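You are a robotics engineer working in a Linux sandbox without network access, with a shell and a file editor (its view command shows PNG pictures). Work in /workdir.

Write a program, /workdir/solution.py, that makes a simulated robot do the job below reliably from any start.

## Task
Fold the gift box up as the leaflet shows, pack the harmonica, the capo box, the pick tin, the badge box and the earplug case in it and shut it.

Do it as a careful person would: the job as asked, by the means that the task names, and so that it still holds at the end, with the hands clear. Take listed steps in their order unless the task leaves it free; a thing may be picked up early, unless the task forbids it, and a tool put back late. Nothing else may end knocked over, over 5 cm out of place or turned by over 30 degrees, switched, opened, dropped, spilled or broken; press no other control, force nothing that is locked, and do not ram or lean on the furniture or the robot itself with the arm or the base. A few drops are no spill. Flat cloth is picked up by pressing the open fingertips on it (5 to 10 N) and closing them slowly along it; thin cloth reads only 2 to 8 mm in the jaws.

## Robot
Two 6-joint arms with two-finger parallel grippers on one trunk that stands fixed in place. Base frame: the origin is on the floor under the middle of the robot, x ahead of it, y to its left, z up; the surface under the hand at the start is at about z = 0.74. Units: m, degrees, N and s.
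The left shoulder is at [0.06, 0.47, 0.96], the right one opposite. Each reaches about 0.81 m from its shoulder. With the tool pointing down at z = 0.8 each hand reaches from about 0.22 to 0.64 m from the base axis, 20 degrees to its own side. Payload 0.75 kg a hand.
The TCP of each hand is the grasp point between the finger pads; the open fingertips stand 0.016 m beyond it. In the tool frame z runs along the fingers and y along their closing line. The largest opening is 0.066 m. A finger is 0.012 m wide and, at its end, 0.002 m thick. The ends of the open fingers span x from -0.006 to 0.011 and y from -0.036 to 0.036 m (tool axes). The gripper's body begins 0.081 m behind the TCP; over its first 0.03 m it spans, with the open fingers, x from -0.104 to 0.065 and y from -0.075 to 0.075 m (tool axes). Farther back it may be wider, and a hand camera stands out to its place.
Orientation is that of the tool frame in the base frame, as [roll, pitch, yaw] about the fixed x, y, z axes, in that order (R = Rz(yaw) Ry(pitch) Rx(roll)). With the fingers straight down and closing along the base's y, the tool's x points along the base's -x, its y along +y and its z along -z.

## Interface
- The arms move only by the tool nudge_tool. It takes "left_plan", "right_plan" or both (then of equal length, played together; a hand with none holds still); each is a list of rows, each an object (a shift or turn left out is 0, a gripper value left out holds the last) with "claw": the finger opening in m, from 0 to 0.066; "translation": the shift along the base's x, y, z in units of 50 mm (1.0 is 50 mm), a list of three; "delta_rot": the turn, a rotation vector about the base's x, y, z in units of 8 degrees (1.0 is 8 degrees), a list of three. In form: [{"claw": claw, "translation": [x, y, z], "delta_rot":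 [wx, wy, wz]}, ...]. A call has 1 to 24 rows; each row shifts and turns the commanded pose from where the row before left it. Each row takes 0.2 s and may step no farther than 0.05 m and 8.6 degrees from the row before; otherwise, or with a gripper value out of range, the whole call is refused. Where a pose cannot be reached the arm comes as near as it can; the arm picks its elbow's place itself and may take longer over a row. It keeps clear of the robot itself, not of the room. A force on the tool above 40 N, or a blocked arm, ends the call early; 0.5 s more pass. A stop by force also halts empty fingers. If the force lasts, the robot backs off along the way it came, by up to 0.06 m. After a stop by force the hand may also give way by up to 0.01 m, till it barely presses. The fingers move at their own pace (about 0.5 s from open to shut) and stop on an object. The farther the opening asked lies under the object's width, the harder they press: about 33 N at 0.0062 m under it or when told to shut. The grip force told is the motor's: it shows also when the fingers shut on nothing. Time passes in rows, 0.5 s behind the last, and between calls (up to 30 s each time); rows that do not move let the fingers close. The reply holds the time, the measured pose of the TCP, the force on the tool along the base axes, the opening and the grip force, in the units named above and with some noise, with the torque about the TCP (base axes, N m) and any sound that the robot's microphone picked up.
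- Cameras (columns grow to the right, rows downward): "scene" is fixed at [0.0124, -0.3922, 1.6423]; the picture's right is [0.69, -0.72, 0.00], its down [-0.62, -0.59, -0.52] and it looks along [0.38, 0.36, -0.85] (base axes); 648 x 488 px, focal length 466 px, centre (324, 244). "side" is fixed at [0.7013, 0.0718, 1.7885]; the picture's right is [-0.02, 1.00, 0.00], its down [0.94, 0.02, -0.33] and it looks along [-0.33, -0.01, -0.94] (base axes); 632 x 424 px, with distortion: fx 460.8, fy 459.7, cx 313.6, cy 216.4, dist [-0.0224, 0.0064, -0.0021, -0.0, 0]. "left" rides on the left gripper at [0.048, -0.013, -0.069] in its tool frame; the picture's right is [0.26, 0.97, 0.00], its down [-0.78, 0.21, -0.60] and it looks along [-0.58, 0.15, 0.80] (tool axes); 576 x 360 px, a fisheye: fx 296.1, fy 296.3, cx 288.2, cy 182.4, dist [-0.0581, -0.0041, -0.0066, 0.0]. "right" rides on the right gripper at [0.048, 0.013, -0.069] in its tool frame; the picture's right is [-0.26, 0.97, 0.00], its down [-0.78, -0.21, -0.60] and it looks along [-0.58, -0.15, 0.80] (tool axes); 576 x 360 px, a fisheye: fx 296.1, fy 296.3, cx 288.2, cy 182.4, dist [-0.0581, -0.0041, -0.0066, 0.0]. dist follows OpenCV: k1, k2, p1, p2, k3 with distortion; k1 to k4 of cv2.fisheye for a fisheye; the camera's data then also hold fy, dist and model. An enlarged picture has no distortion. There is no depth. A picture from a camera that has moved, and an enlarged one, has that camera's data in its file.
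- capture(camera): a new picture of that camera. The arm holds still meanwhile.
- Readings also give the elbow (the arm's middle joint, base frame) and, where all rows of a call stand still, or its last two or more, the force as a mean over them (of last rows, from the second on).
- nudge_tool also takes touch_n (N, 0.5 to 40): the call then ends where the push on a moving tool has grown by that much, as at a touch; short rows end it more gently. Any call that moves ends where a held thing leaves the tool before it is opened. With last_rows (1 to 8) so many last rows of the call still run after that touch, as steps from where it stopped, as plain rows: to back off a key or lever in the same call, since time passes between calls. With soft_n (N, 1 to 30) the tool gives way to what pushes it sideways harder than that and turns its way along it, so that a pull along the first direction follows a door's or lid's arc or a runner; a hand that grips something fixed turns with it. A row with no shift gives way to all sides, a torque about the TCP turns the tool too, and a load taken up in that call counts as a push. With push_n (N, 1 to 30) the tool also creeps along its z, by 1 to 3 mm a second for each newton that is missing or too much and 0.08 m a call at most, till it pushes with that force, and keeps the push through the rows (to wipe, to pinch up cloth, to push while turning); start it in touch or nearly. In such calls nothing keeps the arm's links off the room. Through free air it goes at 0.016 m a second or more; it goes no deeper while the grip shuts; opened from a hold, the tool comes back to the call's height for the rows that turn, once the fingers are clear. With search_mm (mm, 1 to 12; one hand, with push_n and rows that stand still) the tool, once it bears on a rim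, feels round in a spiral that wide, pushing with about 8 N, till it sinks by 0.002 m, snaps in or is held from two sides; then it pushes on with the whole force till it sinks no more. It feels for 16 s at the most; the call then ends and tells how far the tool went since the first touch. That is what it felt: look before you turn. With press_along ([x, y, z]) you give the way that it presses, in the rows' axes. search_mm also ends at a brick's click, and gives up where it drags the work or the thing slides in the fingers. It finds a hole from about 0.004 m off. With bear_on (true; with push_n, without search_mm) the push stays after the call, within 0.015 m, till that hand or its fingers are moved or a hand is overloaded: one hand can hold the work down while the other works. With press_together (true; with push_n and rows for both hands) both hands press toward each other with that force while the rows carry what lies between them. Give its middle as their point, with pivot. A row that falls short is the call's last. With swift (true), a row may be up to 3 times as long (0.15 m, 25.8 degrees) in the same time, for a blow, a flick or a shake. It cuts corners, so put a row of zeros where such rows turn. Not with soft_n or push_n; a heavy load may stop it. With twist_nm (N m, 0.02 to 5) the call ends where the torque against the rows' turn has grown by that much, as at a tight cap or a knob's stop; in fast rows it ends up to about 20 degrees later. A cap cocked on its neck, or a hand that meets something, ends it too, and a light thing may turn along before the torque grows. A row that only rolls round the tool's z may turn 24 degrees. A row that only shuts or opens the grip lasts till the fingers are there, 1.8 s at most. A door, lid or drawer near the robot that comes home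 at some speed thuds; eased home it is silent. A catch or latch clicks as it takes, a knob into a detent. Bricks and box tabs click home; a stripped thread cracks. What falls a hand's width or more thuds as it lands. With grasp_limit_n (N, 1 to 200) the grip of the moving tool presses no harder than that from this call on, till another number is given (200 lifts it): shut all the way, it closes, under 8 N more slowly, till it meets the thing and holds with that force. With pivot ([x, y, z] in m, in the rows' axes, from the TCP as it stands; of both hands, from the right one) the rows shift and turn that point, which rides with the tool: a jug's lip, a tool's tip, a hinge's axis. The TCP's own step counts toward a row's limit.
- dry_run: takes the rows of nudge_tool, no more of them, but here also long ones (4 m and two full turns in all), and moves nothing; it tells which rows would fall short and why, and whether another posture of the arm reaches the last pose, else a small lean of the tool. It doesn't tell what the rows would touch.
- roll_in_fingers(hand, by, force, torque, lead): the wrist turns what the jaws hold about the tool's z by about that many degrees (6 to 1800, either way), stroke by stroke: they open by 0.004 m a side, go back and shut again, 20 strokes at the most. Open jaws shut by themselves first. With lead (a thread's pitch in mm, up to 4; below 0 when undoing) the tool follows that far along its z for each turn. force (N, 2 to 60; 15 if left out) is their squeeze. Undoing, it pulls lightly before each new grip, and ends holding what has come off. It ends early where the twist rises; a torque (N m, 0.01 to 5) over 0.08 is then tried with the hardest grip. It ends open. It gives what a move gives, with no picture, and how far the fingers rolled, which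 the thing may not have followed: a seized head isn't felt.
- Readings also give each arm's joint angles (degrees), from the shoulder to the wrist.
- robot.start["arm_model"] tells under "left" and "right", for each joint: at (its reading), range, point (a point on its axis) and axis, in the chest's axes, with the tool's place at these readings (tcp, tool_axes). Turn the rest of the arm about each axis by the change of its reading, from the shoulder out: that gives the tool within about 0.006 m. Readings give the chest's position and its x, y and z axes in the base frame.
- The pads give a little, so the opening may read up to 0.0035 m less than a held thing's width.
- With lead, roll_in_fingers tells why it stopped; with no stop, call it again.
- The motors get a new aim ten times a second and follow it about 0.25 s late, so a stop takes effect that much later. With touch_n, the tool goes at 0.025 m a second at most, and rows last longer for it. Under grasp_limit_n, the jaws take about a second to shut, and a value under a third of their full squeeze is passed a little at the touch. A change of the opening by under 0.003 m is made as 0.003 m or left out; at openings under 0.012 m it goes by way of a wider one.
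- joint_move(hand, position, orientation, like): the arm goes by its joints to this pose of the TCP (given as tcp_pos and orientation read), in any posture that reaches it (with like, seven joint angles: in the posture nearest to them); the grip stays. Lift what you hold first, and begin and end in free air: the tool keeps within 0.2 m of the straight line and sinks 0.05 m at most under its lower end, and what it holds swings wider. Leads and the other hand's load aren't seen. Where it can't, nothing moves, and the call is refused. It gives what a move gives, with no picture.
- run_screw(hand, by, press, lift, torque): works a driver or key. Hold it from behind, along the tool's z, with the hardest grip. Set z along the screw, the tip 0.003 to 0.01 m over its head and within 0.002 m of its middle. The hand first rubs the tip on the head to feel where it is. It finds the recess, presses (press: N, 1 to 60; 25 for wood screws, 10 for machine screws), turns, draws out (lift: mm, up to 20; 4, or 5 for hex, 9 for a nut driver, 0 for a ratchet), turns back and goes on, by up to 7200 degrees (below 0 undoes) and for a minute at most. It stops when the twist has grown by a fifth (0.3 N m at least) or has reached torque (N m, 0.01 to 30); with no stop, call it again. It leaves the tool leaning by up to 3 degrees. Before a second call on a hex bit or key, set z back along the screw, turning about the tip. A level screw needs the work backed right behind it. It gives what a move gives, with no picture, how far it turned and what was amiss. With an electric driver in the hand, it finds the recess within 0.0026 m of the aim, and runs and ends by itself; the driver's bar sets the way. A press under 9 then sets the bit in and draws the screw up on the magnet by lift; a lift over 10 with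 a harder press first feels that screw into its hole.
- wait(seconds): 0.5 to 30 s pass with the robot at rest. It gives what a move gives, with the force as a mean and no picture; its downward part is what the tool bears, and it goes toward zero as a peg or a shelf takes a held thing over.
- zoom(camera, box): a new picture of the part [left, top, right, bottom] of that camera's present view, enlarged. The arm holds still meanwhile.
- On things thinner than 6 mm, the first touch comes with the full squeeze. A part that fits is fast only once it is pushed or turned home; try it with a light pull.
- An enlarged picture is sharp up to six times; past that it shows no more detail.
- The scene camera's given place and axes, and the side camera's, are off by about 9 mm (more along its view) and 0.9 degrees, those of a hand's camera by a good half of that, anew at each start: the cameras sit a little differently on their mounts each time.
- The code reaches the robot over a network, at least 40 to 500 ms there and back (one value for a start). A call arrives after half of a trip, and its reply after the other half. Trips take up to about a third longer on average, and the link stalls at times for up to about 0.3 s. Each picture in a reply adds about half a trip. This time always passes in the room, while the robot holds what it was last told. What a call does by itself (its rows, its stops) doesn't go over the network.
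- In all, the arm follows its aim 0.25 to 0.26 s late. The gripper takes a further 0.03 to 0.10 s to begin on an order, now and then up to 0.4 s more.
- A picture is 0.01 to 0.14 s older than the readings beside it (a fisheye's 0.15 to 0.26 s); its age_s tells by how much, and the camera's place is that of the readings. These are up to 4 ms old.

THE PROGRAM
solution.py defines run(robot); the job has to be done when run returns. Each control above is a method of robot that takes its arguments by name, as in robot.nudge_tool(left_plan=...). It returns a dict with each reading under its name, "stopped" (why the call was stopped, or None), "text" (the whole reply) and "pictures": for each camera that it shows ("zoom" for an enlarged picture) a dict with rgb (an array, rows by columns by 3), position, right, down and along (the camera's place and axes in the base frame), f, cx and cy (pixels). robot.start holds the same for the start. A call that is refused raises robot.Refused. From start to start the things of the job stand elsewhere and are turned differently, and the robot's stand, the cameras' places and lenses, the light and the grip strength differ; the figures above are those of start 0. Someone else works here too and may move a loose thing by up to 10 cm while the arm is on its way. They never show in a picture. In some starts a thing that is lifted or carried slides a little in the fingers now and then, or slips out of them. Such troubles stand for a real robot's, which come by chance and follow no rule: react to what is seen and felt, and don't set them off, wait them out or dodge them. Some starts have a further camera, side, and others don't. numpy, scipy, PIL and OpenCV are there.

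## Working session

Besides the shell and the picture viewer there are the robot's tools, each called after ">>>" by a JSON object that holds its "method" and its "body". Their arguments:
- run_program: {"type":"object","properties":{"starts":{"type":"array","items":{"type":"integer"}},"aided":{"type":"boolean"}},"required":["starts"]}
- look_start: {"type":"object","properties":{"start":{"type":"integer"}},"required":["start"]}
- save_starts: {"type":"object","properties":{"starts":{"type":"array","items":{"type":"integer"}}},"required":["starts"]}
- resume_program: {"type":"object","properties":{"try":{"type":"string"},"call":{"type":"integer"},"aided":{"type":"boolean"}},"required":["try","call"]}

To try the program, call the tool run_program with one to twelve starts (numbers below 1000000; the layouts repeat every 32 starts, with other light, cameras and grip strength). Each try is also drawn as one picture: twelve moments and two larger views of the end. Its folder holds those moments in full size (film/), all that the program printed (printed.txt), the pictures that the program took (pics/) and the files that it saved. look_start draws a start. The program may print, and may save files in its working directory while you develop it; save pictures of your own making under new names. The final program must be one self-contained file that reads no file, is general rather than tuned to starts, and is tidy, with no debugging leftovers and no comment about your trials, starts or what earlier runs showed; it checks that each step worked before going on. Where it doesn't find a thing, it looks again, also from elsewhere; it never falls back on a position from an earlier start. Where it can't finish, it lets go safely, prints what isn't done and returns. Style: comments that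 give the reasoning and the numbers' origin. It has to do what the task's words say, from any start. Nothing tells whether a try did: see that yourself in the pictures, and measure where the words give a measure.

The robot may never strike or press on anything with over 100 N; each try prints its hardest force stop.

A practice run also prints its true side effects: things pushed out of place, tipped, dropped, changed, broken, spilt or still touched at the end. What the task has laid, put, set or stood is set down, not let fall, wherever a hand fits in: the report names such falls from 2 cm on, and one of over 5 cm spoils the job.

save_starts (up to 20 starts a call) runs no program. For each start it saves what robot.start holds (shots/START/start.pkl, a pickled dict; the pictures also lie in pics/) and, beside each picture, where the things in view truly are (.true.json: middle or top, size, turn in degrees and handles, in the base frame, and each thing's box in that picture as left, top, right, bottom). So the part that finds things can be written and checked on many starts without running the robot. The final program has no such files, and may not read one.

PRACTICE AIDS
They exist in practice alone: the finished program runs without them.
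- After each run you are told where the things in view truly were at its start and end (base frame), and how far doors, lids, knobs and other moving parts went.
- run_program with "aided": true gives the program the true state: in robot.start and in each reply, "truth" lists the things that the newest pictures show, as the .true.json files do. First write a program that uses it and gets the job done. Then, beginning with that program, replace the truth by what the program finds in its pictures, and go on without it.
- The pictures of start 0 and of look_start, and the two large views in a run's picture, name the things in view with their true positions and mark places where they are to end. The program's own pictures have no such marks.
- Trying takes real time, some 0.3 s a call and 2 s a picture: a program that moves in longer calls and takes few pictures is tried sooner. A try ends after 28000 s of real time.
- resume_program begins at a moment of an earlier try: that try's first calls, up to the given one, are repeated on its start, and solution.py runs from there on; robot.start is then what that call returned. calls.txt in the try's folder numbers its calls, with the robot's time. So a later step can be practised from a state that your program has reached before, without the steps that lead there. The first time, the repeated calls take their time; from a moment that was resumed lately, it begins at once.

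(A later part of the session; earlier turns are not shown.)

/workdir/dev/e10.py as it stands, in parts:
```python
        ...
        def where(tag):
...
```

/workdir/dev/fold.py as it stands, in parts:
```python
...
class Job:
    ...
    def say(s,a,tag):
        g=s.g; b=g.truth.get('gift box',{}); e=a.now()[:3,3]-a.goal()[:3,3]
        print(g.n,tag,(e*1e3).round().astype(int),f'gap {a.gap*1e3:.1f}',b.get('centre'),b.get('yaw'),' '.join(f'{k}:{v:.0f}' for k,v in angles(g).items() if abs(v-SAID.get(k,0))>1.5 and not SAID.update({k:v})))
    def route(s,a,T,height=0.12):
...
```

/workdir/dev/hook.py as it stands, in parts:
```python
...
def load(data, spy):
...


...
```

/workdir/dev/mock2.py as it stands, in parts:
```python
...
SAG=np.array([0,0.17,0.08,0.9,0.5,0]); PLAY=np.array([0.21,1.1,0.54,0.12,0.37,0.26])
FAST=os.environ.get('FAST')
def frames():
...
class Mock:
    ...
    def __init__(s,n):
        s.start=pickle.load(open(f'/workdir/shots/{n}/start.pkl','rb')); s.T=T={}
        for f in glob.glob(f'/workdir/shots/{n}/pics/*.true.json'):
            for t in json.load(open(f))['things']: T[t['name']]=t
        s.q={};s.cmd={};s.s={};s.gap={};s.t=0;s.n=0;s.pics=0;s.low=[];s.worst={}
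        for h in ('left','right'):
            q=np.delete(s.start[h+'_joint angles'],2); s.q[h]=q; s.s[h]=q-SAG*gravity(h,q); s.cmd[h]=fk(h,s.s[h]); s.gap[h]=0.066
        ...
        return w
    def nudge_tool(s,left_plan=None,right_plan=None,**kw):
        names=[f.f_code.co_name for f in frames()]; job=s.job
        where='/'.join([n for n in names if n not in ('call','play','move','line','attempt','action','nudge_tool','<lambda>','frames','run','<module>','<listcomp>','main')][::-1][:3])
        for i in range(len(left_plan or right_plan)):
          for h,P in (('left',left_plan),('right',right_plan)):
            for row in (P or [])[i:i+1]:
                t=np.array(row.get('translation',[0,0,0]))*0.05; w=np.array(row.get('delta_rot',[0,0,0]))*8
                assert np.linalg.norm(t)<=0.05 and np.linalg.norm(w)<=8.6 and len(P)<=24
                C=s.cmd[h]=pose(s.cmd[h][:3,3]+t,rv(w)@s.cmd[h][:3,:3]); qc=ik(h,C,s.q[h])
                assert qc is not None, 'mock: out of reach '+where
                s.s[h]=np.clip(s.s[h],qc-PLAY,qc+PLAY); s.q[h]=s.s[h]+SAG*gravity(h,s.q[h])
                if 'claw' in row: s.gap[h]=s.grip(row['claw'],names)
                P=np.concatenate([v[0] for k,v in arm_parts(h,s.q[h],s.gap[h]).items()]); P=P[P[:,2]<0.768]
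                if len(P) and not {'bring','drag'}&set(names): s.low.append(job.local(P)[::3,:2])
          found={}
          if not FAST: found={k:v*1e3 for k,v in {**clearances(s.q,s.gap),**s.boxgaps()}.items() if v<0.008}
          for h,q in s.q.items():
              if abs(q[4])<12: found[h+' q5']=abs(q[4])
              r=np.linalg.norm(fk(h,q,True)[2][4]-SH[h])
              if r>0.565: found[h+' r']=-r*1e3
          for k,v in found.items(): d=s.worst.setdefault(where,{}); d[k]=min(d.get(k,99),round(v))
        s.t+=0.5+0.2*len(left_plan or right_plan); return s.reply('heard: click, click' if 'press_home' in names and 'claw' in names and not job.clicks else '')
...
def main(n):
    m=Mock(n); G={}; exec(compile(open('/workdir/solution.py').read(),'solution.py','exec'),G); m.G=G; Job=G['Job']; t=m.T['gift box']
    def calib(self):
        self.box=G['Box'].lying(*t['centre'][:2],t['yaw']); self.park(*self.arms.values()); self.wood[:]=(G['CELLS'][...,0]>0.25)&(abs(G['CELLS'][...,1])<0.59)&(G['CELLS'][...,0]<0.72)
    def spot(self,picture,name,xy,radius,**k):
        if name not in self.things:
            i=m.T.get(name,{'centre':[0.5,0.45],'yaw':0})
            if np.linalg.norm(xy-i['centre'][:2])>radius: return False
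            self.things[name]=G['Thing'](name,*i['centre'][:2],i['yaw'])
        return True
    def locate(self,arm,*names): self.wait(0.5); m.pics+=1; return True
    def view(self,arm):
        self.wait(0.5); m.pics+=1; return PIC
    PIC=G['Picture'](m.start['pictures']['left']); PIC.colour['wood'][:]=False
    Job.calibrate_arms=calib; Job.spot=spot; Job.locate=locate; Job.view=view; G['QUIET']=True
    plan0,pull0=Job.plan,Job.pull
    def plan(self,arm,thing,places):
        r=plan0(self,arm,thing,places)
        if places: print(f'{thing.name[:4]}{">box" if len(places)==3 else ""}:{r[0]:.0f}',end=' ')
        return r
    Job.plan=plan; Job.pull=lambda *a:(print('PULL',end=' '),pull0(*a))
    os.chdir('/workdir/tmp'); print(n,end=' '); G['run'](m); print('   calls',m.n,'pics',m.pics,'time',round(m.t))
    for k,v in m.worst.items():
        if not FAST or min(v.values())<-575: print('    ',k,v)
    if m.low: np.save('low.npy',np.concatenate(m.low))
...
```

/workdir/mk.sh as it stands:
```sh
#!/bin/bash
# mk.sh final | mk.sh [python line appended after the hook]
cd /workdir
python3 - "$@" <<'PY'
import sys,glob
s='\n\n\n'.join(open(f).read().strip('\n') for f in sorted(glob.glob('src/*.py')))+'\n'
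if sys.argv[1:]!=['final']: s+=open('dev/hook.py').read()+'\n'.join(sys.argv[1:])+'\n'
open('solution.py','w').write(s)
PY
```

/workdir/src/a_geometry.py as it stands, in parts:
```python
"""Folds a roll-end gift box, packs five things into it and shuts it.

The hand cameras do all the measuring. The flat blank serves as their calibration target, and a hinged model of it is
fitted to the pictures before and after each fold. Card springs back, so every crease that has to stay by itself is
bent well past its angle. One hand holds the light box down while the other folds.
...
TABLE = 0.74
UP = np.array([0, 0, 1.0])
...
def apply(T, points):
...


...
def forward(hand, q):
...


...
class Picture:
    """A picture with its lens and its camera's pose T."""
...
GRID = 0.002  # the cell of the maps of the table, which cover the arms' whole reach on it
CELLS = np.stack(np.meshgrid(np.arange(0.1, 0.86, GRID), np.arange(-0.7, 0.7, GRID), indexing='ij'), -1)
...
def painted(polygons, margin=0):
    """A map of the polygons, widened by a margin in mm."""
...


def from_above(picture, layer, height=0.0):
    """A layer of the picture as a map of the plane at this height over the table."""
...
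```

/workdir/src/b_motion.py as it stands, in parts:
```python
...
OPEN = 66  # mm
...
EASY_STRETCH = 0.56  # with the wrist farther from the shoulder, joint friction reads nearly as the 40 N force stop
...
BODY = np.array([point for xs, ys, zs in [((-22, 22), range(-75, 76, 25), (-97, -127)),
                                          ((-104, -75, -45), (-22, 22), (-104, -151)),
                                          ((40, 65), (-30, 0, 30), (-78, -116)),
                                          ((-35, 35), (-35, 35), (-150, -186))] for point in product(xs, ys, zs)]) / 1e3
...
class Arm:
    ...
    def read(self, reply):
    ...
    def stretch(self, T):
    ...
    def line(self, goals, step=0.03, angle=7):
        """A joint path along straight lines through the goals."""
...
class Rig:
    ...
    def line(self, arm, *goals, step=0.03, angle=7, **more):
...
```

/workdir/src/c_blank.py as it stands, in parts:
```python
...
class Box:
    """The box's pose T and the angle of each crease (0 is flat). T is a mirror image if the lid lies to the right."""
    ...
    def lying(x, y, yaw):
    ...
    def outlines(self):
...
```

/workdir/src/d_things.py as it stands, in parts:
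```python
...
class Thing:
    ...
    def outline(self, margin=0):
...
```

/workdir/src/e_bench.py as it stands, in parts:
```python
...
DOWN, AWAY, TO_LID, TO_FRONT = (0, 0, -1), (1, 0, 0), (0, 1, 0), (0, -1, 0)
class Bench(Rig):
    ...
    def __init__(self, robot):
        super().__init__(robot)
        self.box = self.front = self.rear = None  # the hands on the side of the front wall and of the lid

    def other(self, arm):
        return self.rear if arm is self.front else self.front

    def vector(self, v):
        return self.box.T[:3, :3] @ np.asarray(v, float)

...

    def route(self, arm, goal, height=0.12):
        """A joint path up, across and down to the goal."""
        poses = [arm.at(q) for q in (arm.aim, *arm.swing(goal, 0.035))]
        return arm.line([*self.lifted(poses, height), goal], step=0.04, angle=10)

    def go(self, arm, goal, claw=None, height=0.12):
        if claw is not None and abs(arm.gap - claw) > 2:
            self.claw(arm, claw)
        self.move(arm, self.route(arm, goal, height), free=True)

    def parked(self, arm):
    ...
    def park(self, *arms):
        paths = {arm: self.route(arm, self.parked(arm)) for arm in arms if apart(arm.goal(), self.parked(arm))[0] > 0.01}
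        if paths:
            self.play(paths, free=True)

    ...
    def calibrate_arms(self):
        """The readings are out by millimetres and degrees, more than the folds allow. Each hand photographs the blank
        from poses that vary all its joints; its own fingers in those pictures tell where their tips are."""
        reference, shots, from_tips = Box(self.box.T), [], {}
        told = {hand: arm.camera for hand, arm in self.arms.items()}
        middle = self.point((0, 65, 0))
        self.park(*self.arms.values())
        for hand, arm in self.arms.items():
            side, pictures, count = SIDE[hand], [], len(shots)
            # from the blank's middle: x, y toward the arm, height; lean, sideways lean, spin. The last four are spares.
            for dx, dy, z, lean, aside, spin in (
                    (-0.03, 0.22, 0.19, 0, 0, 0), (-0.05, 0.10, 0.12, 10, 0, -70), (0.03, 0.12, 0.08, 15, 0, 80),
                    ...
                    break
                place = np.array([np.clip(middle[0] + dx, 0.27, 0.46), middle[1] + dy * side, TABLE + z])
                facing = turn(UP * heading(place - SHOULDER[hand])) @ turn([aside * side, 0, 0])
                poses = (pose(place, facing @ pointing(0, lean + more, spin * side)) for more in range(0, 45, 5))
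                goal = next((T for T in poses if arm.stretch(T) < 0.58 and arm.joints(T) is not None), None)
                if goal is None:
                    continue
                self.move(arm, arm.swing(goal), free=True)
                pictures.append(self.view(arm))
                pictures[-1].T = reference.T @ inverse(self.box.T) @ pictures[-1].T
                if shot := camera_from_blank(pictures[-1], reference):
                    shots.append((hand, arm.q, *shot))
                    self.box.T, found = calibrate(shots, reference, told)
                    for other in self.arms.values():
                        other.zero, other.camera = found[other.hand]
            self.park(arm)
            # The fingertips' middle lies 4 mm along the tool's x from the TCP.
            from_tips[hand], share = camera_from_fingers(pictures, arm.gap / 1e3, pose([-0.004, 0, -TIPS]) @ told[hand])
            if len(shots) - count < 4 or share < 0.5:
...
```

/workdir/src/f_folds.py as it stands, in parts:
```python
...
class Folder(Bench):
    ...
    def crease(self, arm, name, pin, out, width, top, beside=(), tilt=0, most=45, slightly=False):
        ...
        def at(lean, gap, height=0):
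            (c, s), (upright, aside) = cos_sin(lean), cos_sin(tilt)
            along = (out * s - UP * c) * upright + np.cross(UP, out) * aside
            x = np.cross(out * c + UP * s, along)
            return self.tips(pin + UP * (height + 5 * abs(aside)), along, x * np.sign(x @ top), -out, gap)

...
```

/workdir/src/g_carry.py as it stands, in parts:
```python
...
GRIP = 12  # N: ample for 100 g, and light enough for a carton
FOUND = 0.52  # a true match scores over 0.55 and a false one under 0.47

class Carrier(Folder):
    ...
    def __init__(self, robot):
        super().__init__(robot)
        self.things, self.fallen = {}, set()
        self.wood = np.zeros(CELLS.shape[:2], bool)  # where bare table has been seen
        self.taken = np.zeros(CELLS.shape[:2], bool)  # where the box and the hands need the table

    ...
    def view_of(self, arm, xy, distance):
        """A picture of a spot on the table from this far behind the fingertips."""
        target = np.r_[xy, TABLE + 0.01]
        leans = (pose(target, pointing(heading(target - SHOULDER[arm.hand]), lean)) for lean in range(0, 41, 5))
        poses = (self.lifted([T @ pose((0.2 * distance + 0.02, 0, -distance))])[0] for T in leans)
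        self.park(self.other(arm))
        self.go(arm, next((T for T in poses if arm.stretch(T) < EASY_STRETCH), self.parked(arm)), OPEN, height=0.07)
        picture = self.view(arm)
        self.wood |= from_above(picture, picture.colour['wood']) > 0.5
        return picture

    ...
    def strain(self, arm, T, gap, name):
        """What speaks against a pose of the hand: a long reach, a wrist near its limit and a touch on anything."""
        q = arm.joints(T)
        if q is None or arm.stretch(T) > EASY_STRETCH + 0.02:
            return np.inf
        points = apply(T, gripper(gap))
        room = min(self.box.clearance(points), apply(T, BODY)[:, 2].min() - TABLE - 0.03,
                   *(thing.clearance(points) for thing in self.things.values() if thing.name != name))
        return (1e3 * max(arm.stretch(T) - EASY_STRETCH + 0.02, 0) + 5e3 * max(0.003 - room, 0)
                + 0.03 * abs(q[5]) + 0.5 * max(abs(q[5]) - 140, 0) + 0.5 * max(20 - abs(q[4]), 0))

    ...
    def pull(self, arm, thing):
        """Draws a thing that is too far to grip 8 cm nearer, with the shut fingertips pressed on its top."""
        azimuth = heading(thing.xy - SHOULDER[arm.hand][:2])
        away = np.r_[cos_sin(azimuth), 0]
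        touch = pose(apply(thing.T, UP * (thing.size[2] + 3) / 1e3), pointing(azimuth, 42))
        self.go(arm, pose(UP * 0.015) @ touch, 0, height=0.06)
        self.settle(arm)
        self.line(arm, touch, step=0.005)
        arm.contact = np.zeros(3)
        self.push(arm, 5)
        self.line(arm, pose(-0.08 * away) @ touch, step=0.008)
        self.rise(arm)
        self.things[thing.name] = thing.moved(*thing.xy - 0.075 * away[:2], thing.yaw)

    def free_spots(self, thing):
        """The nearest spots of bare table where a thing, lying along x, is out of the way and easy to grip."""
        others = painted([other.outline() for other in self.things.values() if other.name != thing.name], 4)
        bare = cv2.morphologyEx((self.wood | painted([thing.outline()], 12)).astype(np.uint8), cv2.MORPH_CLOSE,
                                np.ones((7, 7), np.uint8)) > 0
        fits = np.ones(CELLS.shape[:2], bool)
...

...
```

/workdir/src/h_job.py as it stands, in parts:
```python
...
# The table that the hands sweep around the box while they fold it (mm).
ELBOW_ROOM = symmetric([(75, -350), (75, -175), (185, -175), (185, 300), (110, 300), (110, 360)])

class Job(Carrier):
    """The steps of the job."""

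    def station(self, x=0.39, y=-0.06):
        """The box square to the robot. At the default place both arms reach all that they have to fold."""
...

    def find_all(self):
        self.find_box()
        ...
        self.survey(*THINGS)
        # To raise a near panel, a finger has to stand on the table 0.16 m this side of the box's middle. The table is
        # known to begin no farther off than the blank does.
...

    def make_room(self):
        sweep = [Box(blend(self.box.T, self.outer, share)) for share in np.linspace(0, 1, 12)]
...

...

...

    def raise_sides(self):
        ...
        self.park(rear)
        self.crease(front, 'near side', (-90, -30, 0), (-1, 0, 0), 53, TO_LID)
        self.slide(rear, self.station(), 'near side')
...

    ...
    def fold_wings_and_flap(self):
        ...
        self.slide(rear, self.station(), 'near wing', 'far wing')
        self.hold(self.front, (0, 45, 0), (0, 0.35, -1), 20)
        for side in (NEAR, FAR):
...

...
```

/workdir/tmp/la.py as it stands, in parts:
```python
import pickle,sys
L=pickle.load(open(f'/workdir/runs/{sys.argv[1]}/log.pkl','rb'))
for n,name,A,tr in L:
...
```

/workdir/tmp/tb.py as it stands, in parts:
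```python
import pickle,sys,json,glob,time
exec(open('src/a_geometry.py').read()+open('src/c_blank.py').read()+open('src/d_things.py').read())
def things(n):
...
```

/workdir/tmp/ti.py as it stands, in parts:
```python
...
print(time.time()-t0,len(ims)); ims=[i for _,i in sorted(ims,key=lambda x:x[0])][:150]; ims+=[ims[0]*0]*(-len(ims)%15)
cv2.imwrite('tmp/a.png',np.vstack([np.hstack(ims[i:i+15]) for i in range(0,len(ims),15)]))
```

```bash
cd /workdir; python3 - <<'EOF'
p='src/e_bench.py'; s=open(p).read()
s=s.replace('def route(self, arm, goal, height=0.12)','def route(self, arm, goal, height=0.06)').replace('def go(self, arm, goal, claw=None, height=0.12)','def go(self, arm, goal, claw=None, height=0.06)')
s=s.replace("self.route(arm, self.parked(arm))","self.route(arm, self.parked(arm), 0.12)")
open(p,'w').write(s)
p='src/h_job.py'; s=open(p).read()
s=s.replace('def station(self, x=0.39','def station(self, x=0.38')
open(p,'w').write(s)
p='src/g_carry.py'; s=open(p).read()
s=s.replace('''apply(T, BODY)[:, 2].min() - TABLE - 0.03,
''','''apply(T, BODY)[:, 2].min() - TABLE - 0.03,
                   (points[:, ::2] - PLATFORM).max(1).min() - 0.015,
''').replace("FOUND = 0.52","PLATFORM = (0.17, 0.835)  # x and z of the upper front edge of the platform that the arms stand on\nFOUND = 0.52").replace(', OPEN, height=0.07)',', OPEN)').replace(', 0, height=0.06)',', 0)')
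open(p,'w').write(s)
EOF
./mk.sh; (FAST=1 python3 dev/mock2.py $(seq 0 15) > tmp/m1.txt 2>&1 &  FAST=1 python3 dev/mock2.py $(seq 16 31) > tmp/m2.txt 2>&1; wait); cat tmp/m1.txt tmp/m2.txt | sed "s/[0-9]* !! \['heard: click, click'\]//" | tr '\n' ' ' | sed 's/calls \([0-9]*\) pics [0-9]* time [0-9]*/\1/g; s/  */ /g; s/ \([0-9]*\) \([0-9]*\) \(harm\|capo\|pick\|badg\|earp\|TROU\|PULL\)/ \1\n\2 \3/g' | cut -c1-420
```

```text
0 harm:13 pick:12 raise the near side: the right hand cannot reach [ 0.3 -0.1 0.8] raise the near side: not done yet raise the near side: the right hand cannot reach [ 0.3 -0.1 0.8] raise the near side: not done yet raise the near side: the right hand cannot reach [ 0.3 -0.1 0.8] raise the near side: not done yet raise the near side: the right hand cannot reach [ 0.3 -0.1 0.8] raise the near side: not done yet raise 
4 capo:13 harm>box:18 capo>box:9 pick>box:17 badg>box:11 earp>box:2 DONE 522 522 raise_sides/crease/rise {'right r': -576} raise_sides/crease/bent {'right r': -576} 5 pick:7 harm>box:18 capo>box:9 pick>box:16 badg>box:14 earp>box:2 DONE 523 523 raise_sides/crease/rise {'right r': -576} raise_sides/crease/bent {'right r': -576} 6 capo:1 pick:15 harm>box:18 capo>box:9 pick>box:16 badg>box:11 earp>box:3 DONE 539 539 rai
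10 capo:15 pick:5 raise the near side: the right hand cannot reach [ 0.3 -0.1 0.8] raise the near side: not done yet raise the near side: the right hand cannot reach [ 0.3 -0.1 0.8] raise the near side: not done yet raise the near side: the right hand cannot reach [ 0.3 -0.1 0.8] raise the near side: not done yet raise the near side: the right hand cannot reach [ 0.3 -0.1 0.8] raise the near side: not done yet raise 
14 capo:13 pick:2 raise the near side: the right hand cannot reach [ 0.3 -0.1 0.8] raise the near side: not done yet raise the near side: the right hand cannot reach [ 0.3 -0.1 0.8] raise the near side: not done yet raise the near side: the right hand cannot reach [ 0.3 -0.1 0.8] raise the near side: not done yet raise the near side: the right hand cannot reach [ 0.3 -0.1 0.8] raise the near side: not done yet raise 
15 harm:5 earp:4 harm>box:16 capo>box:9 pick>box:18 badg>box:13 earp>box:2 DONE 536 536 raise_sides/crease/rise {'right r': -576} raise_sides/crease/bent {'right r': -576} 16 pick:12 earp:4 harm>box:67 capo>box:11 pick>box:16 badg>box:11 earp>box:3 DONE 538 538 raise_sides/crease/land {'right r': -577} raise_sides/crease/rise {'right r': -578} raise_sides/crease/bent {'right r': -578} pack/bring/carry {'right r': -57
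23 harm:8 badg:6 harm>box:16 capo>box:22 pick>box:17 badg>box:14 earp>box:3 DONE 536 536 raise_sides/crease/land {'right r': -577} raise_sides/crease/rise {'right r': -578} raise_sides/crease/bent {'right r': -578} 24 pick:5 raise the near side: the right hand cannot reach [ 0.4 -0.1 0.7] raise the near side: not done yet raise the near side: the right hand cannot reach [ 0.4 -0.1 0.7] raise the near side: not done y
26 harm>box:15 capo>box:inf capo:inf PULL capo>box:34 pick>box:16 badg>box:9 earp>box:3 DONE 512 512 raise_sides/crease/rise {'right r': -576} raise_sides/crease/bent {'right r': -576} 27 capo:12 harm>box:17 capo>box:9 pick>box:17 badg>box:12 earp>box:2 DONE 521 521 raise_sides/crease/bent {'right r': -576} 28 badg:10 harm>box:17 capo>box:9 pick>box:17 badg>box:9 earp>box:3 DONE 547 547
29 harm:6 capo:18 pick:5 harm>box:16 capo>box:9 pick>box:16 badg>box:12 earp>box:2 DONE 580 580
30 pick:7 badg:4 raise the near side: the left hand cannot reach [0.3 0.1 0.8] raise the near side: not done yet raise the near side: the left hand cannot reach [0.3 0.1 0.8] raise the near side: not done yet raise the near side: the left hand cannot reach [0.3 0.1 0.8] raise the near side: not done yet raise the near side: the left hand cannot reach [0.3 0.1 0.8] raise the near side: not done yet raise the near side
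```

```bash
cd /workdir; cat > tmp/edge.py <<'EOF'
import pickle,json,glob
exec(open('src/a_geometry.py').read()+open('src/b_motion.py').read()+open('src/c_blank.py').read())
tiles=[]
for n in range(32):
    st=pickle.load(open(f'shots/{n}/start.pkl','rb')); P=[Picture(p) for p in st['pictures'].values()]
    T={t['name']:t for f in glob.glob(f'shots/{n}/pics/*.true.json') for t in json.load(open(f))['things']}; t=T['gift box']
    b=Box.lying(*t['centre'][:2],t['yaw']); p=Picture(st['pictures']['scene'])
    W=from_above(p,p.colour['wood'])>0.5; band=W[:,200:500].mean(1); edge=CELLS[np.argmax(band>0.25),0,0]
    print(n,f"{edge:.3f} {np.concatenate(b.outlines())[:,0].min():.3f}",end=' | ')
    im=np.dstack([from_above(p,p.rgb[...,c]) for c in (2,1,0)]).astype(np.uint8)[::-1,::-1].copy()
    for x in (0.3,0.6): cv2.line(im,(0,380-int((x-0.1)/GRID)),(700,380-int((x-0.1)/GRID)),(255,0,0),2)
    for y in (-0.5,-0.25,0.25,0.5): cv2.line(im,(350-int(y/GRID),0),(350-int(y/GRID),380),(255,0,0),1)
    cv2.putText(im,str(n),(5,50),0,2,(0,255,255),4); tiles.append(cv2.resize(im,None,fx=.45,fy=.45,interpolation=cv2.INTER_AREA))
cv2.imwrite('tmp/a.png',np.vstack([np.hstack(tiles[i:i+4]) for i in range(0,32,4)]))
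EOF
python3 tmp/edge.py
```

```text
0 0.254 0.324 | 1 0.270 0.224 | 2 0.218 0.143 | 3 0.256 0.277 | 4 0.182 0.195 | 5 0.162 0.211 | 6 0.262 0.234 | 7 0.228 0.192 | 8 0.262 0.216 | 9 0.208 0.249 | 10 0.260 0.321 | 11 0.198 0.112 | 12 0.208 0.214 | 13 0.264 0.266 | 14 0.266 0.300 | 15 0.224 0.191 | 16 0.282 0.233 | 17 0.258 0.326 | 18 0.210 0.165 | 19 0.204 0.193 | 20 0.218 0.216 | 21 0.262 0.299 | 22 0.202 0.196 | 23 0.258 0.233 | 24 0.252 0.288 | 25 0.280 0.255 | 26 0.274 0.206 | 27 0.156 0.161 | 28 0.278 0.240 | 29 0.202 0.238 | 30 0.252 0.304 | 31 0.274 0.289 | 
```

View /workdir/tmp/a.png

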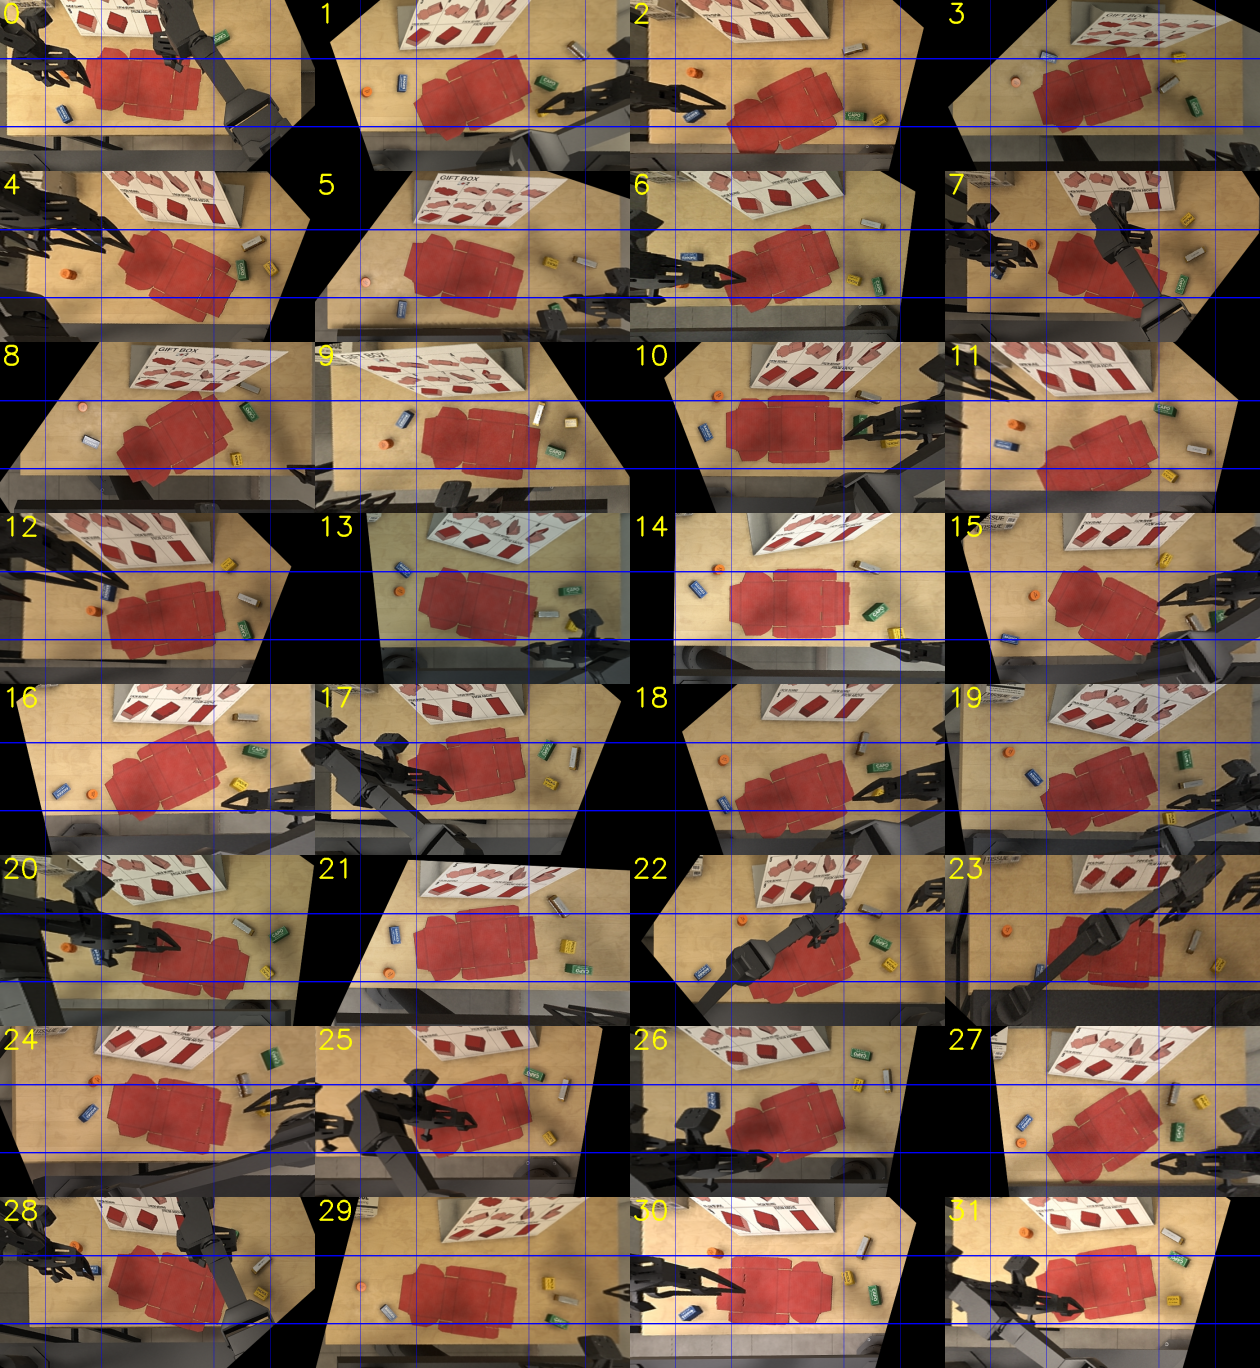

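```bash
cd /workdir; python3 - <<'EOF'
p='src/e_bench.py'; s=open(p).read()
s=s.replace('''        self.box = self.front = self.rear = None  # the hands on the side of the front wall and of the lid
''','''        self.box = self.front = self.rear = None  # the hands on the side of the front wall and of the lid
        self.wood = np.zeros(CELLS.shape[:2])  # votes for bare table, less those for anything else but card or fingers

    def note_table(self, picture):
        colour = picture.colour
        self.wood += from_above(picture, np.where(colour['wood'], 2, (colour['card'] | colour['dark']) - 1))
''')
s=s.replace("reference, shots, from_tips = Box(self.box.T), [], {}","reference, shots, views, from_tips = Box(self.box.T), [], [], {}")
s=s.replace('''                pictures.append(self.view(arm))
''','''                pictures.append(self.view(arm))
                views.append((arm, arm.q, pictures[-1]))
''')
s+='''        for arm, q, picture in views:
            picture.T = forward(arm.hand, q + arm.zero) @ arm.camera
            self.note_table(picture)
'''
open(p,'w').write(s)
p='src/g_carry.py'; s=open(p).read()
s=s.replace('''        self.wood = np.zeros(CELLS.shape[:2], bool)  # where bare table has been seen
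''','').replace("        self.wood |= from_above(picture, picture.colour['wood']) > 0.5\n","        self.note_table(picture)\n")
s=s.replace('''        bare = cv2.morphologyEx((self.wood | painted([thing.outline()], 12)).astype(np.uint8), cv2.MORPH_CLOSE,
                                np.ones((7, 7), np.uint8)) > 0''','''        bare = (cv2.blur(self.wood, (7, 7)) > 0) | painted([thing.outline()], 14)''')
open(p,'w').write(s)
p='src/h_job.py'; s=open(p).read()
a=s.index('        # To raise a near panel'); b=s.index('    def make_room')
s=s[:a]+'''        # To raise a near panel, a finger has to stand on the table 0.156 m this side of the box's middle. The blank
        # may hide the table's edge in places, so the nearer readings count.
        bare = cv2.blur(self.wood, (5, 15))[:, abs(CELLS[0, :, 1]) < 0.35] > 0.5
        edge = np.percentile(CELLS[bare.argmax(0)[bare.any(0)], 0, 0], 25)
        self.outer = self.station(np.clip(edge + 0.172, 0.385, 0.455))

'''+s[b:]
s=s.replace("(-90, -30, 0), (-1, 0, 0), 53, TO_LID)","(-90, -40, 0), (-1, 0, 0), 53, TO_LID, tilt=8)")
open(p,'w').write(s)
p='src/f_folds.py'; s=open(p).read()
s=s.replace("upright + np.cross(UP, out) * aside","upright + (0, aside, 0)")
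open(p,'w').write(s)
p='dev/mock2.py'; s=open(p).read()
s=s.replace("self.wood[:]=(G['CELLS'][...,0]>0.25)","self.wood[:]=(G['CELLS'][...,0]>EDGE[n]/1e3)").replace("FAST=os.environ","EDGE=[254,270,218,256,182,162,262,228,262,208,260,198,208,264,266,224,282,258,210,204,218,262,202,215,252,280,274,156,278,202,252,274]\nFAST=os.environ")
s=s.replace("Job.calibrate_arms=calib;","Job.note_table=lambda *a:0; Job.calibrate_arms=calib;").replace("min(v.values())<-575","min(v.values())<-580")
open(p,'w').write(s)
EOF
cat > mockall.sh <<'EOF'
#!/bin/bash
cd /workdir; (FAST=1 python3 dev/mock2.py $(seq 0 15) > tmp/m1.txt 2>&1 &  FAST=1 python3 dev/mock2.py $(seq 16 31) > tmp/m2.txt 2>&1; wait)
python3 - <<'PY'
import re
s=open('/workdir/tmp/m1.txt').read()+open('/workdir/tmp/m2.txt').read()
s=re.sub(r"\d+ !! \['heard: click, click'\]\n","",s); s=re.sub(r"DONE \d+\n +calls (\d+).*",r"ok \1",s); s=re.sub(r"\w+>box:[12]?\d ","",s)
for l in s.split('\n'):
    if 'not done yet' not in l: print(l[:170])
PY
EOF
chmod +x mockall.sh; ./mk.sh; ./mockall.sh | uniq
```

```text
0 harm:12 pick:12 capo>box:inf capo:inf PULL ok 573
1 capo:12 pick:15 badg:4 ok 580
2 capo:18 pick:6 harm>box:67 ok 539
3 harm:16 capo:3 badg:157 PULL badg:12 pick>box:40 ok 589
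4 capo:13 ok 523
5 pick:7 ok 523
6 capo:1 pick:15 ok 569
7 harm:5 capo:9 earp:3 ok 578
8 pick:9 badg:8 harm>box:31 ok 564
9 capo:8 badg:2 ok 535
10 capo:15 pick:5 ok 566
11 harm:3 ok 525
12 harm:5 capo:5 badg:9 earp:8 ok 563
13 harm:23 capo:6 pick:3 ok 581
14 capo:13 pick:2 ok 566
15 harm:5 earp:4 ok 565
16 capo:6 pick:12 earp:4 harm>box:67 ok 584
17 pick:11 ok 551
18 pick:6 badg:8 ok 536
19 harm:6 pick:13 badg:8 ok 550
20 badg:14 earp:5 ok 539
     find_all/calib/park {'left r': -594}
21 capo:5 pick:8 ok 566
22 capo:6 pick:2 earp:10 ok 551
23 harm:8 badg:6 ok 536
24 pick:5 ok 550
25 harm:2 pick:8 ok 565
26 capo>box:inf capo:inf PULL capo>box:34 ok 543
27 capo:12 ok 521
28 badg:10 ok 549
29 harm:6 capo:10 pick:3 ok 551
30 pick:7 badg:4 ok 569
31 pick:14 harm>box:30 ok 551
```

```bash
cd /workdir; python3 dev/mock2.py 16 | grep -v "pack/\|overbend/[gru]"; python3 - <<'EOF'
import numpy as np
P=np.load('/workdir/tmp/low.npy')
for y in range(-380,400,30):
    m=(P[:,1]>=y)&(P[:,1]<y+30)
    if m.any(): print(y,P[m,0].min().round(),P[m,0].max().round(),end=' | ')
print(P[:,1].min(),P[:,1].max())
EOF
```

```text
16 capo:6 pick:12 earp:4 239 !! ['heard: click, click']
harm>box:67 capo>box:9 pick>box:16 badg>box:11 earp>box:3 DONE 584
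   calls 584 pics 55 time 1118
     raise_sides/crease/strokes {'rbar-table': -2, 'right r': -571, 'rfish-far side': 5, 'rfish-far front ear': 2}
     raise_sides/crease/land {'right r': -567}
     raise_sides/crease/rise {'right r': -568}
     raise_sides/crease/bent {'right r': -568}
     roll_front_wall/press_home/push {'lfish-near side': 3}
     roll_front_wall/press_home/rise {'lfish-near side': 7}
     fold_wings_and_flap/crease/strokes {'lbar-table': 0}
     fold_wings_and_flap/hold/push {'rbar-top': 2, 'rbar-inner': 3, 'rbar-front': 7}
     fold_wings_and_flap/overbend {'rbar-front': 7, 'rbar-top': 2, 'rbar-inner': 3}
     raise_back_wall/hold/rise {'rbar-front': 5, 'rbar-top': 2, 'rbar-inner': 0}
     raise_back_wall/lift_lid/go {'lfish-flap': 2}
     raise_back_wall/lift_lid/claw {'lfish-flap': 2}
     raise_back_wall/raise_back {'lfish-flap': -1, 'lmotor-flap': 0, 'lfish-lid': -1, 'lwrist-flap': -3, 'lbar-flap': 4}
     raise_back_wall/slide/drag {'rfish-front': 5, 'rfish-top': 5, 'rfish-inner': 6}
     shut/close_lid/lower {'lfish-lid': 2}
-320 -23.0 22.0 | -260 -24.0 21.0 | -230 -22.0 17.0 | -200 -20.0 11.0 | -170 -19.0 8.0 | -140 -148.0 148.0 | -110 -143.0 146.0 | -80 -186.0 176.0 | -50 -184.0 175.0 | -20 -57.0 59.0 | 10 -25.0 15.0 | 40 -27.0 13.0 | 70 -29.0 17.0 | 100 -31.0 20.0 | 130 -26.0 17.0 | 160 -27.0 20.0 | 190 -180.0 170.0 | 220 -180.0 170.0 | 250 -26.0 14.0 | 280 -26.0 10.0 | 310 -20.0 11.0 | 340 -21.0 10.0 | -319.8535229002669 357.50186800628995
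```

```bash
cd /workdir; python3 - <<'EOF'
p='src/h_job.py'; s=open(p).read()
s=s.replace("[(75, -350), (75, -175), (185, -175), (185, 300), (110, 300), (110, 360)]","[(55, -345), (55, -200), (200, -150), (200, 265), (95, 335), (45, 380)]").replace("(0, 0.35, -1), 20","(0, 0.2, -1), 20")
open(p,'w').write(s)
p='src/g_carry.py'; s=open(p).read()
s=s.replace("arm.stretch(T) > EASY_STRETCH + 0.02:","arm.stretch(T) > EASY_STRETCH + 0.012:")
open(p,'w').write(s)
EOF
cat > lg.py <<'EOF'
"""lg.py RUN [a b] : with no range, the fits and odd replies; with a range, every call"""
import sys,glob,pickle,numpy as np
np.set_printoptions(precision=0,suppress=True,linewidth=200)
d=glob.glob(f'/workdir/runs/{int(sys.argv[1]):03d}_*')[0]; L=pickle.load(open(d+'/log.pkl','rb')); print(d,L[0]['n'],L[-1]['n'])
args=[a for a in sys.argv[2:] if a.isdigit()]; fits='f' in sys.argv[2:] or not args
a,b=map(int,args) if args else (0,9999); said={}; hands=[]; last=None; pos={}
I=lambda v:' '.join(f'{x:.0f}' for x in v)
for r in L:
    hands=r.get('hands') or hands; T={t['name']:t for t in r['truth'] or []}; st=[s.split(':')[0] for s in r['stack']]
    if not a<=r['n']<=b: continue
    st=[s for s in st if s not in('line','action','view','capture','look','bent','locate','<genexpr>','<setcomp>')]
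    if fits:
        if 'fit' in r or r['text']: print(r['n'],'/'.join(st[:2][::-1]),r.get('fit','').replace('. ',' ').replace('  ',' '),*r['text'])
        continue
    ch={k:v for k,v in r.get('angles',{}).items() if abs(v-said.get(k,0))>1.9}; said.update(ch); mv=''
    for k,t in T.items():
        if 'centre' in t and 'now' not in t and 'yaw' in t:
            p=np.r_[np.array(t['centre'])*1e3,t['yaw'],t.get('tilt',0)]
            if k not in pos or abs(p-pos[k]).max()>2.5:
                if k in pos or k=='gift box': mv+=f' <{k[:4]} {I(p)}>'
                pos[k]=p
    print(r['n'],'/'.join(st[:2][::-1]),*[f"{h[0]}[{I(r['arms'][h]['at'])}] e[{I(r['arms'][h]['err'])}] g{r['arms'][h]['gap']:.0f}" for h in hands if 'arms' in r and r['name']=='nudge_tool'],' '.join(f'{k}:{v:.0f}' for k,v in ch.items())+mv,r.get('fit',''),*r['text'])
EOF
./mk.sh; FAST=1 python3 dev/mock2.py 23 9
```

```text
23 harm:8 badg:8 214 !! ['heard: click, click']
harm>box:16 capo>box:22 pick>box:17 badg>box:14 earp>box:3 DONE 536
   calls 536 pics 50 time 1051
9 capo:8 200 !! ['heard: click, click']
harm>box:17 capo>box:9 pick>box:18 badg>box:9 earp>box:2 DONE 521
   calls 521 pics 48 time 1032
```

>>> {"method": "run_program", "body": {"starts": [23], "aided": true}}

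```text
start 23: the program ran to its end; ended at 264 s after 185 calls; force stops 0; side effects: none; picture: runs/059_start23/film.png
truly, at the start (base frame, m): gift box middle [0.388, -0.06, 0.741], turned -4.0 degrees; harmonica middle [0.428, -0.369, 0.75], turned -20.0 degrees; gift box inside top [0.388, -0.059, 0.743], turned -4.0 degrees; capo box middle [0.598, -0.346, 0.75], turned 98.0 degrees; pick tin middle [0.325, -0.477, 0.749], turned 149.0 degrees; badge box middle [0.291, 0.298, 0.749], turned 172.0 degrees; earplug case middle [0.473, 0.441, 0.75], turned -24.0 degrees; gift box inner wall middle [0.375, -0.222, 0.741], turned to -0.0 degrees (shut 90.0, open 0.0); gift box wall top middle [0.378, -0.193, 0.741], turned to -0.0 degrees (shut 90.0, open 0.0); gift box front wall middle [0.38, -0.163, 0.741], turned to -0.0 degrees (shut 90.0, open 0.0); gift box right front ear middle [0.503, -0.172, 0.741], turned to -0.0 degrees (shut 90.0, open 0.0); gift box left front ear middle [0.257, -0.153, 0.741], turned to -0.0 degrees (shut 90.0, open 0.0); gift box left back ear middle [0.273, 0.051, 0.741], turned to 0.0 degrees (shut 90.0, open 0.0); gift box left lid wing middle [0.291, 0.152, 0.741], turned to 0.0 degrees (shut 90.0, open 0.0); gift box left side middle [0.265, -0.051, 0.741], turned to 0.0 degrees (shut 90.0, open 0.0); gift box back wall middle [0.395, 0.043, 0.741], turned to -0.0 degrees (shut 90.0, open 0.0)
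truly, at the end (base frame, m): gift box middle [0.375, -0.055, 0.742], turned -4.0 degrees; harmonica middle [0.439, -0.437, 0.75], turned 1.0 degrees; gift box inside top [0.375, -0.054, 0.743], turned -4.0 degrees; capo box middle [0.598, -0.346, 0.75], turned 98.0 degrees; pick tin middle [0.325, -0.477, 0.749], turned 149.0 degrees; badge box middle [0.296, 0.363, 0.749], turned -180.0 degrees; earplug case middle [0.473, 0.441, 0.75], turned -24.0 degrees; gift box front wall middle [0.367, -0.158, 0.742], turned to 0.0 degrees (shut 90.0, open 0.0); gift box wall top middle [0.365, -0.188, 0.742], turned to -0.0 degrees (shut 90.0, open 0.0); gift box inner wall middle [0.363, -0.218, 0.742], turned to -0.0 degrees (shut 90.0, open 0.0); gift box right front ear middle [0.49, -0.167, 0.742], turned to 0.0 degrees (shut 90.0, open 0.0); gift box left front ear middle [0.245, -0.149, 0.742], turned to 0.0 degrees (shut 90.0, open 0.0); gift box right side middle [0.498, -0.064, 0.742], turned to 0.0 degrees (shut 90.0, open 0.0); gift box left side middle [0.252, -0.046, 0.742], turned to 1.2 degrees (shut 90.0, open 0.0); gift box back wall middle [0.383, 0.048, 0.742], turned to -0.0 degrees (shut 90.0, open 0.0); gift box right back ear middle [0.505, 0.038, 0.742], turned to 0.0 degrees (shut 90.0, open 0.0)
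truly, parts that move: gift box inner wall turns from 90 (shut) to 0 (open) degrees: -0 at the start, -0 to -0 on the way, -0 at the end; gift box wall top turns from 90 (shut) to 0 (open) degrees: -0 at the start, -0 to -0 on the way, -0 at the end; gift box front wall turns from 90 (shut) to 0 (open) degrees: -0 at the start, -0 to -0 on the way, 0 at the end; gift box right front ear turns from 90 (shut) to 0 (open) degrees: -0 at the start, -0 to -0 on the way, 0 at the end; gift box left front ear turns from 90 (shut) to 0 (open) degrees: -0 at the start, -0 to -0 on the way, 0 at the end; gift box left back ear turns from 90 (shut) to 0 (open) degrees: 0 at the start, 0 to 0 on the way, 0 at the end; gift box left lid wing turns from 90 (shut) to 0 (open) degrees: 0 at the start, 0 to 0.1 on the way, 0.1 at the end; gift box left side turns from 90 (shut) to 0 (open) degrees: 0 at the start, 0 to 1.2 on the way, 1.2 at the end
[0@0] [1@60] [2@99] slide the box: not done yet
126 !! ["right hand out of reach, approached as far as the arm can: row 3 (row 3: the arm would meet the robot's body; short by 0.005 m and"]
raise the near side: a pose is out of reach
raise the near side: not done yet
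139 !! ["right hand out of reach, approached as far as the arm can: row 3 (row 3: the arm would meet the robot's body; short by 0.004 m and"]
raise the near side: a pose is out of reach
raise the near side: not done yet
raise the near side: not done yet
166 !! ["right hand out of reach, approached as far as the arm can: row 2 (row 2: the arm would meet the robot's body; short by 0.003 m and"]
raise the near side: a pose is out of reach
raise the near side: not done yet
178 !! ["right hand out of reach, approached as far as the arm can: row 2 (row 2: the arm would meet the robot's body; short by 0.004 m and"]
raise the near side: a pose is out of reach
raise the near side: not done yet
TROUBLE raise the sides 185 could not raise the near side
```

```bash
cd /workdir; python3 lg.py 59 0 127 f; python3 lg.py 59 99 128
```

```text
/workdir/runs/059_start23 1 185
48 survey/view_of  | pick tin 0.00 | badge box 0.30 [ 436.8 -376 ] off [ 145.8 -674 ] -12 | capo box 0.93 [ 598 -352.] off [ 0 -6.] 0 | harmonica 0.81 [ 425 -374.] off [-3 -5.] 0 | earplug case 0.26 
52 survey/view_of  | pick tin 0.00 | badge box 0.00 | earplug case 0.92 [478 439.3] off [ 5 -1.7] 20
56 survey/view_of  | pick tin 0.91 [ 324.5 -482 ] off [-0.5 -5 ] 0 | badge box 0.29 
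60 survey/view_of  | badge box 0.82 [295.8 294.3] off [ 4.8 -3.7] 1
64 seek/view_of  | harmonica 0.85 [ 428.5 -374 ] off [ 0.5 -5 ] 0
78 seek/view_of  | harmonica 0.87 [ 440 -440.5] off [ 1 -3.5] 0
82 seek/view_of  | badge box 0.88 [295.8 294.8] off [ 4.8 -3.2] 0
96 seek/view_of  | badge box 0.88 [301 361.] off [ 5 -2.] 0
99 make_room fit 1.00 moved [-1.1 0.2] off [ 0.6 -3.6] -0.3 
109 slide/seen_there fit 1.00 moved [-5.3 0.3] off [ 0.7 -2.7] -0.5 
119 slide/seen_there fit 1.00 moved [-5.8 1 ] off [ 1.2 -3 ] -0.4 
123 crease/land fit 1.00 moved [0.4 0.9] off [ 1.6 -2.1] -0.4 
126 land/push  right hand out of reach, approached as far as the arm can: row 3 (row 3: the arm would meet the robot's body; short by 0.005 m and
/workdir/runs/059_start23 1 185
99 make_room  <gift 388 -60 741 -4 0> fit 1.00 moved [-1.1  0.2] off [ 0.6 -3.6] -0.3 
100 drag/go l[2 160 14] e[1 -0 2] g66  
101 slide/drag l[1 161 3] e[1 1 1] g66  
102 drag/push l[1 161 3] e[1 1 1] g66  
103 slide/drag l[-3 162 3] e[4 0 1] g65  
104 slide/drag l[-10 164 3] e[5 1 1] g65  <gift 381 -57 742 -4 0> 
105 slide/drag l[-10 164 3] e[5 1 1] g65  
106 drag/rise l[-18 165 16] e[-3 3 -6] g66  
107 seen_there/go l[-0 131 128] e[-0 1 -2] g66  
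108 seen_there/wait  
109 slide/seen_there  fit 1.00 moved [-5.3  0.3] off [ 0.7 -2.7] -0.5 
110 drag/go l[0 160 14] e[0 -0 2] g66  
111 slide/drag l[1 160 3] e[1 -0 1] g66  
112 drag/push l[1 160 3] e[1 -0 1] g66  
113 slide/drag l[0 160 3] e[3 -0 1] g66  
114 slide/drag l[-0 161 3] e[4 1 1] g65  
115 slide/drag l[-1 161 3] e[4 1 1] g65  
116 drag/rise l[-6 162 19] e[-1 2 -3] g66  
117 seen_there/go l[0 129 130] e[0 -1 -0] g66  
118 seen_there/wait  
119 slide/seen_there  fit 1.00 moved [-5.8  1. ] off [ 1.2 -3. ] -0.4 
120 raise_sides/park l[-139 449 240] e[-2 -2 -0] g66  
121 land/go r[-123 -39 32] e[0 1 2] g66  
122 land/wait  
123 crease/land  fit 1.00 moved [0.4 0.9] off [ 1.6 -2.1] -0.4 
124 crease/land r[-125 -41 8] e[-2 -1 -2] g66  
125 crease/land r[-122 -39 4] e[1 1 2] g65  
126 land/push r[-122 -37 4] e[1 3 2] g66  <gift 380 -54 742 -3 0>  right hand out of reach, approached as far as the arm can: row 3 (row 3: the arm would meet the robot's body; short by 0.005 m and
127 back_off/push r[-121 -37 4] e[1 0 0] g66  
128 back_off/claw r[-121 -37 4] e[1 0 0] g65  
```

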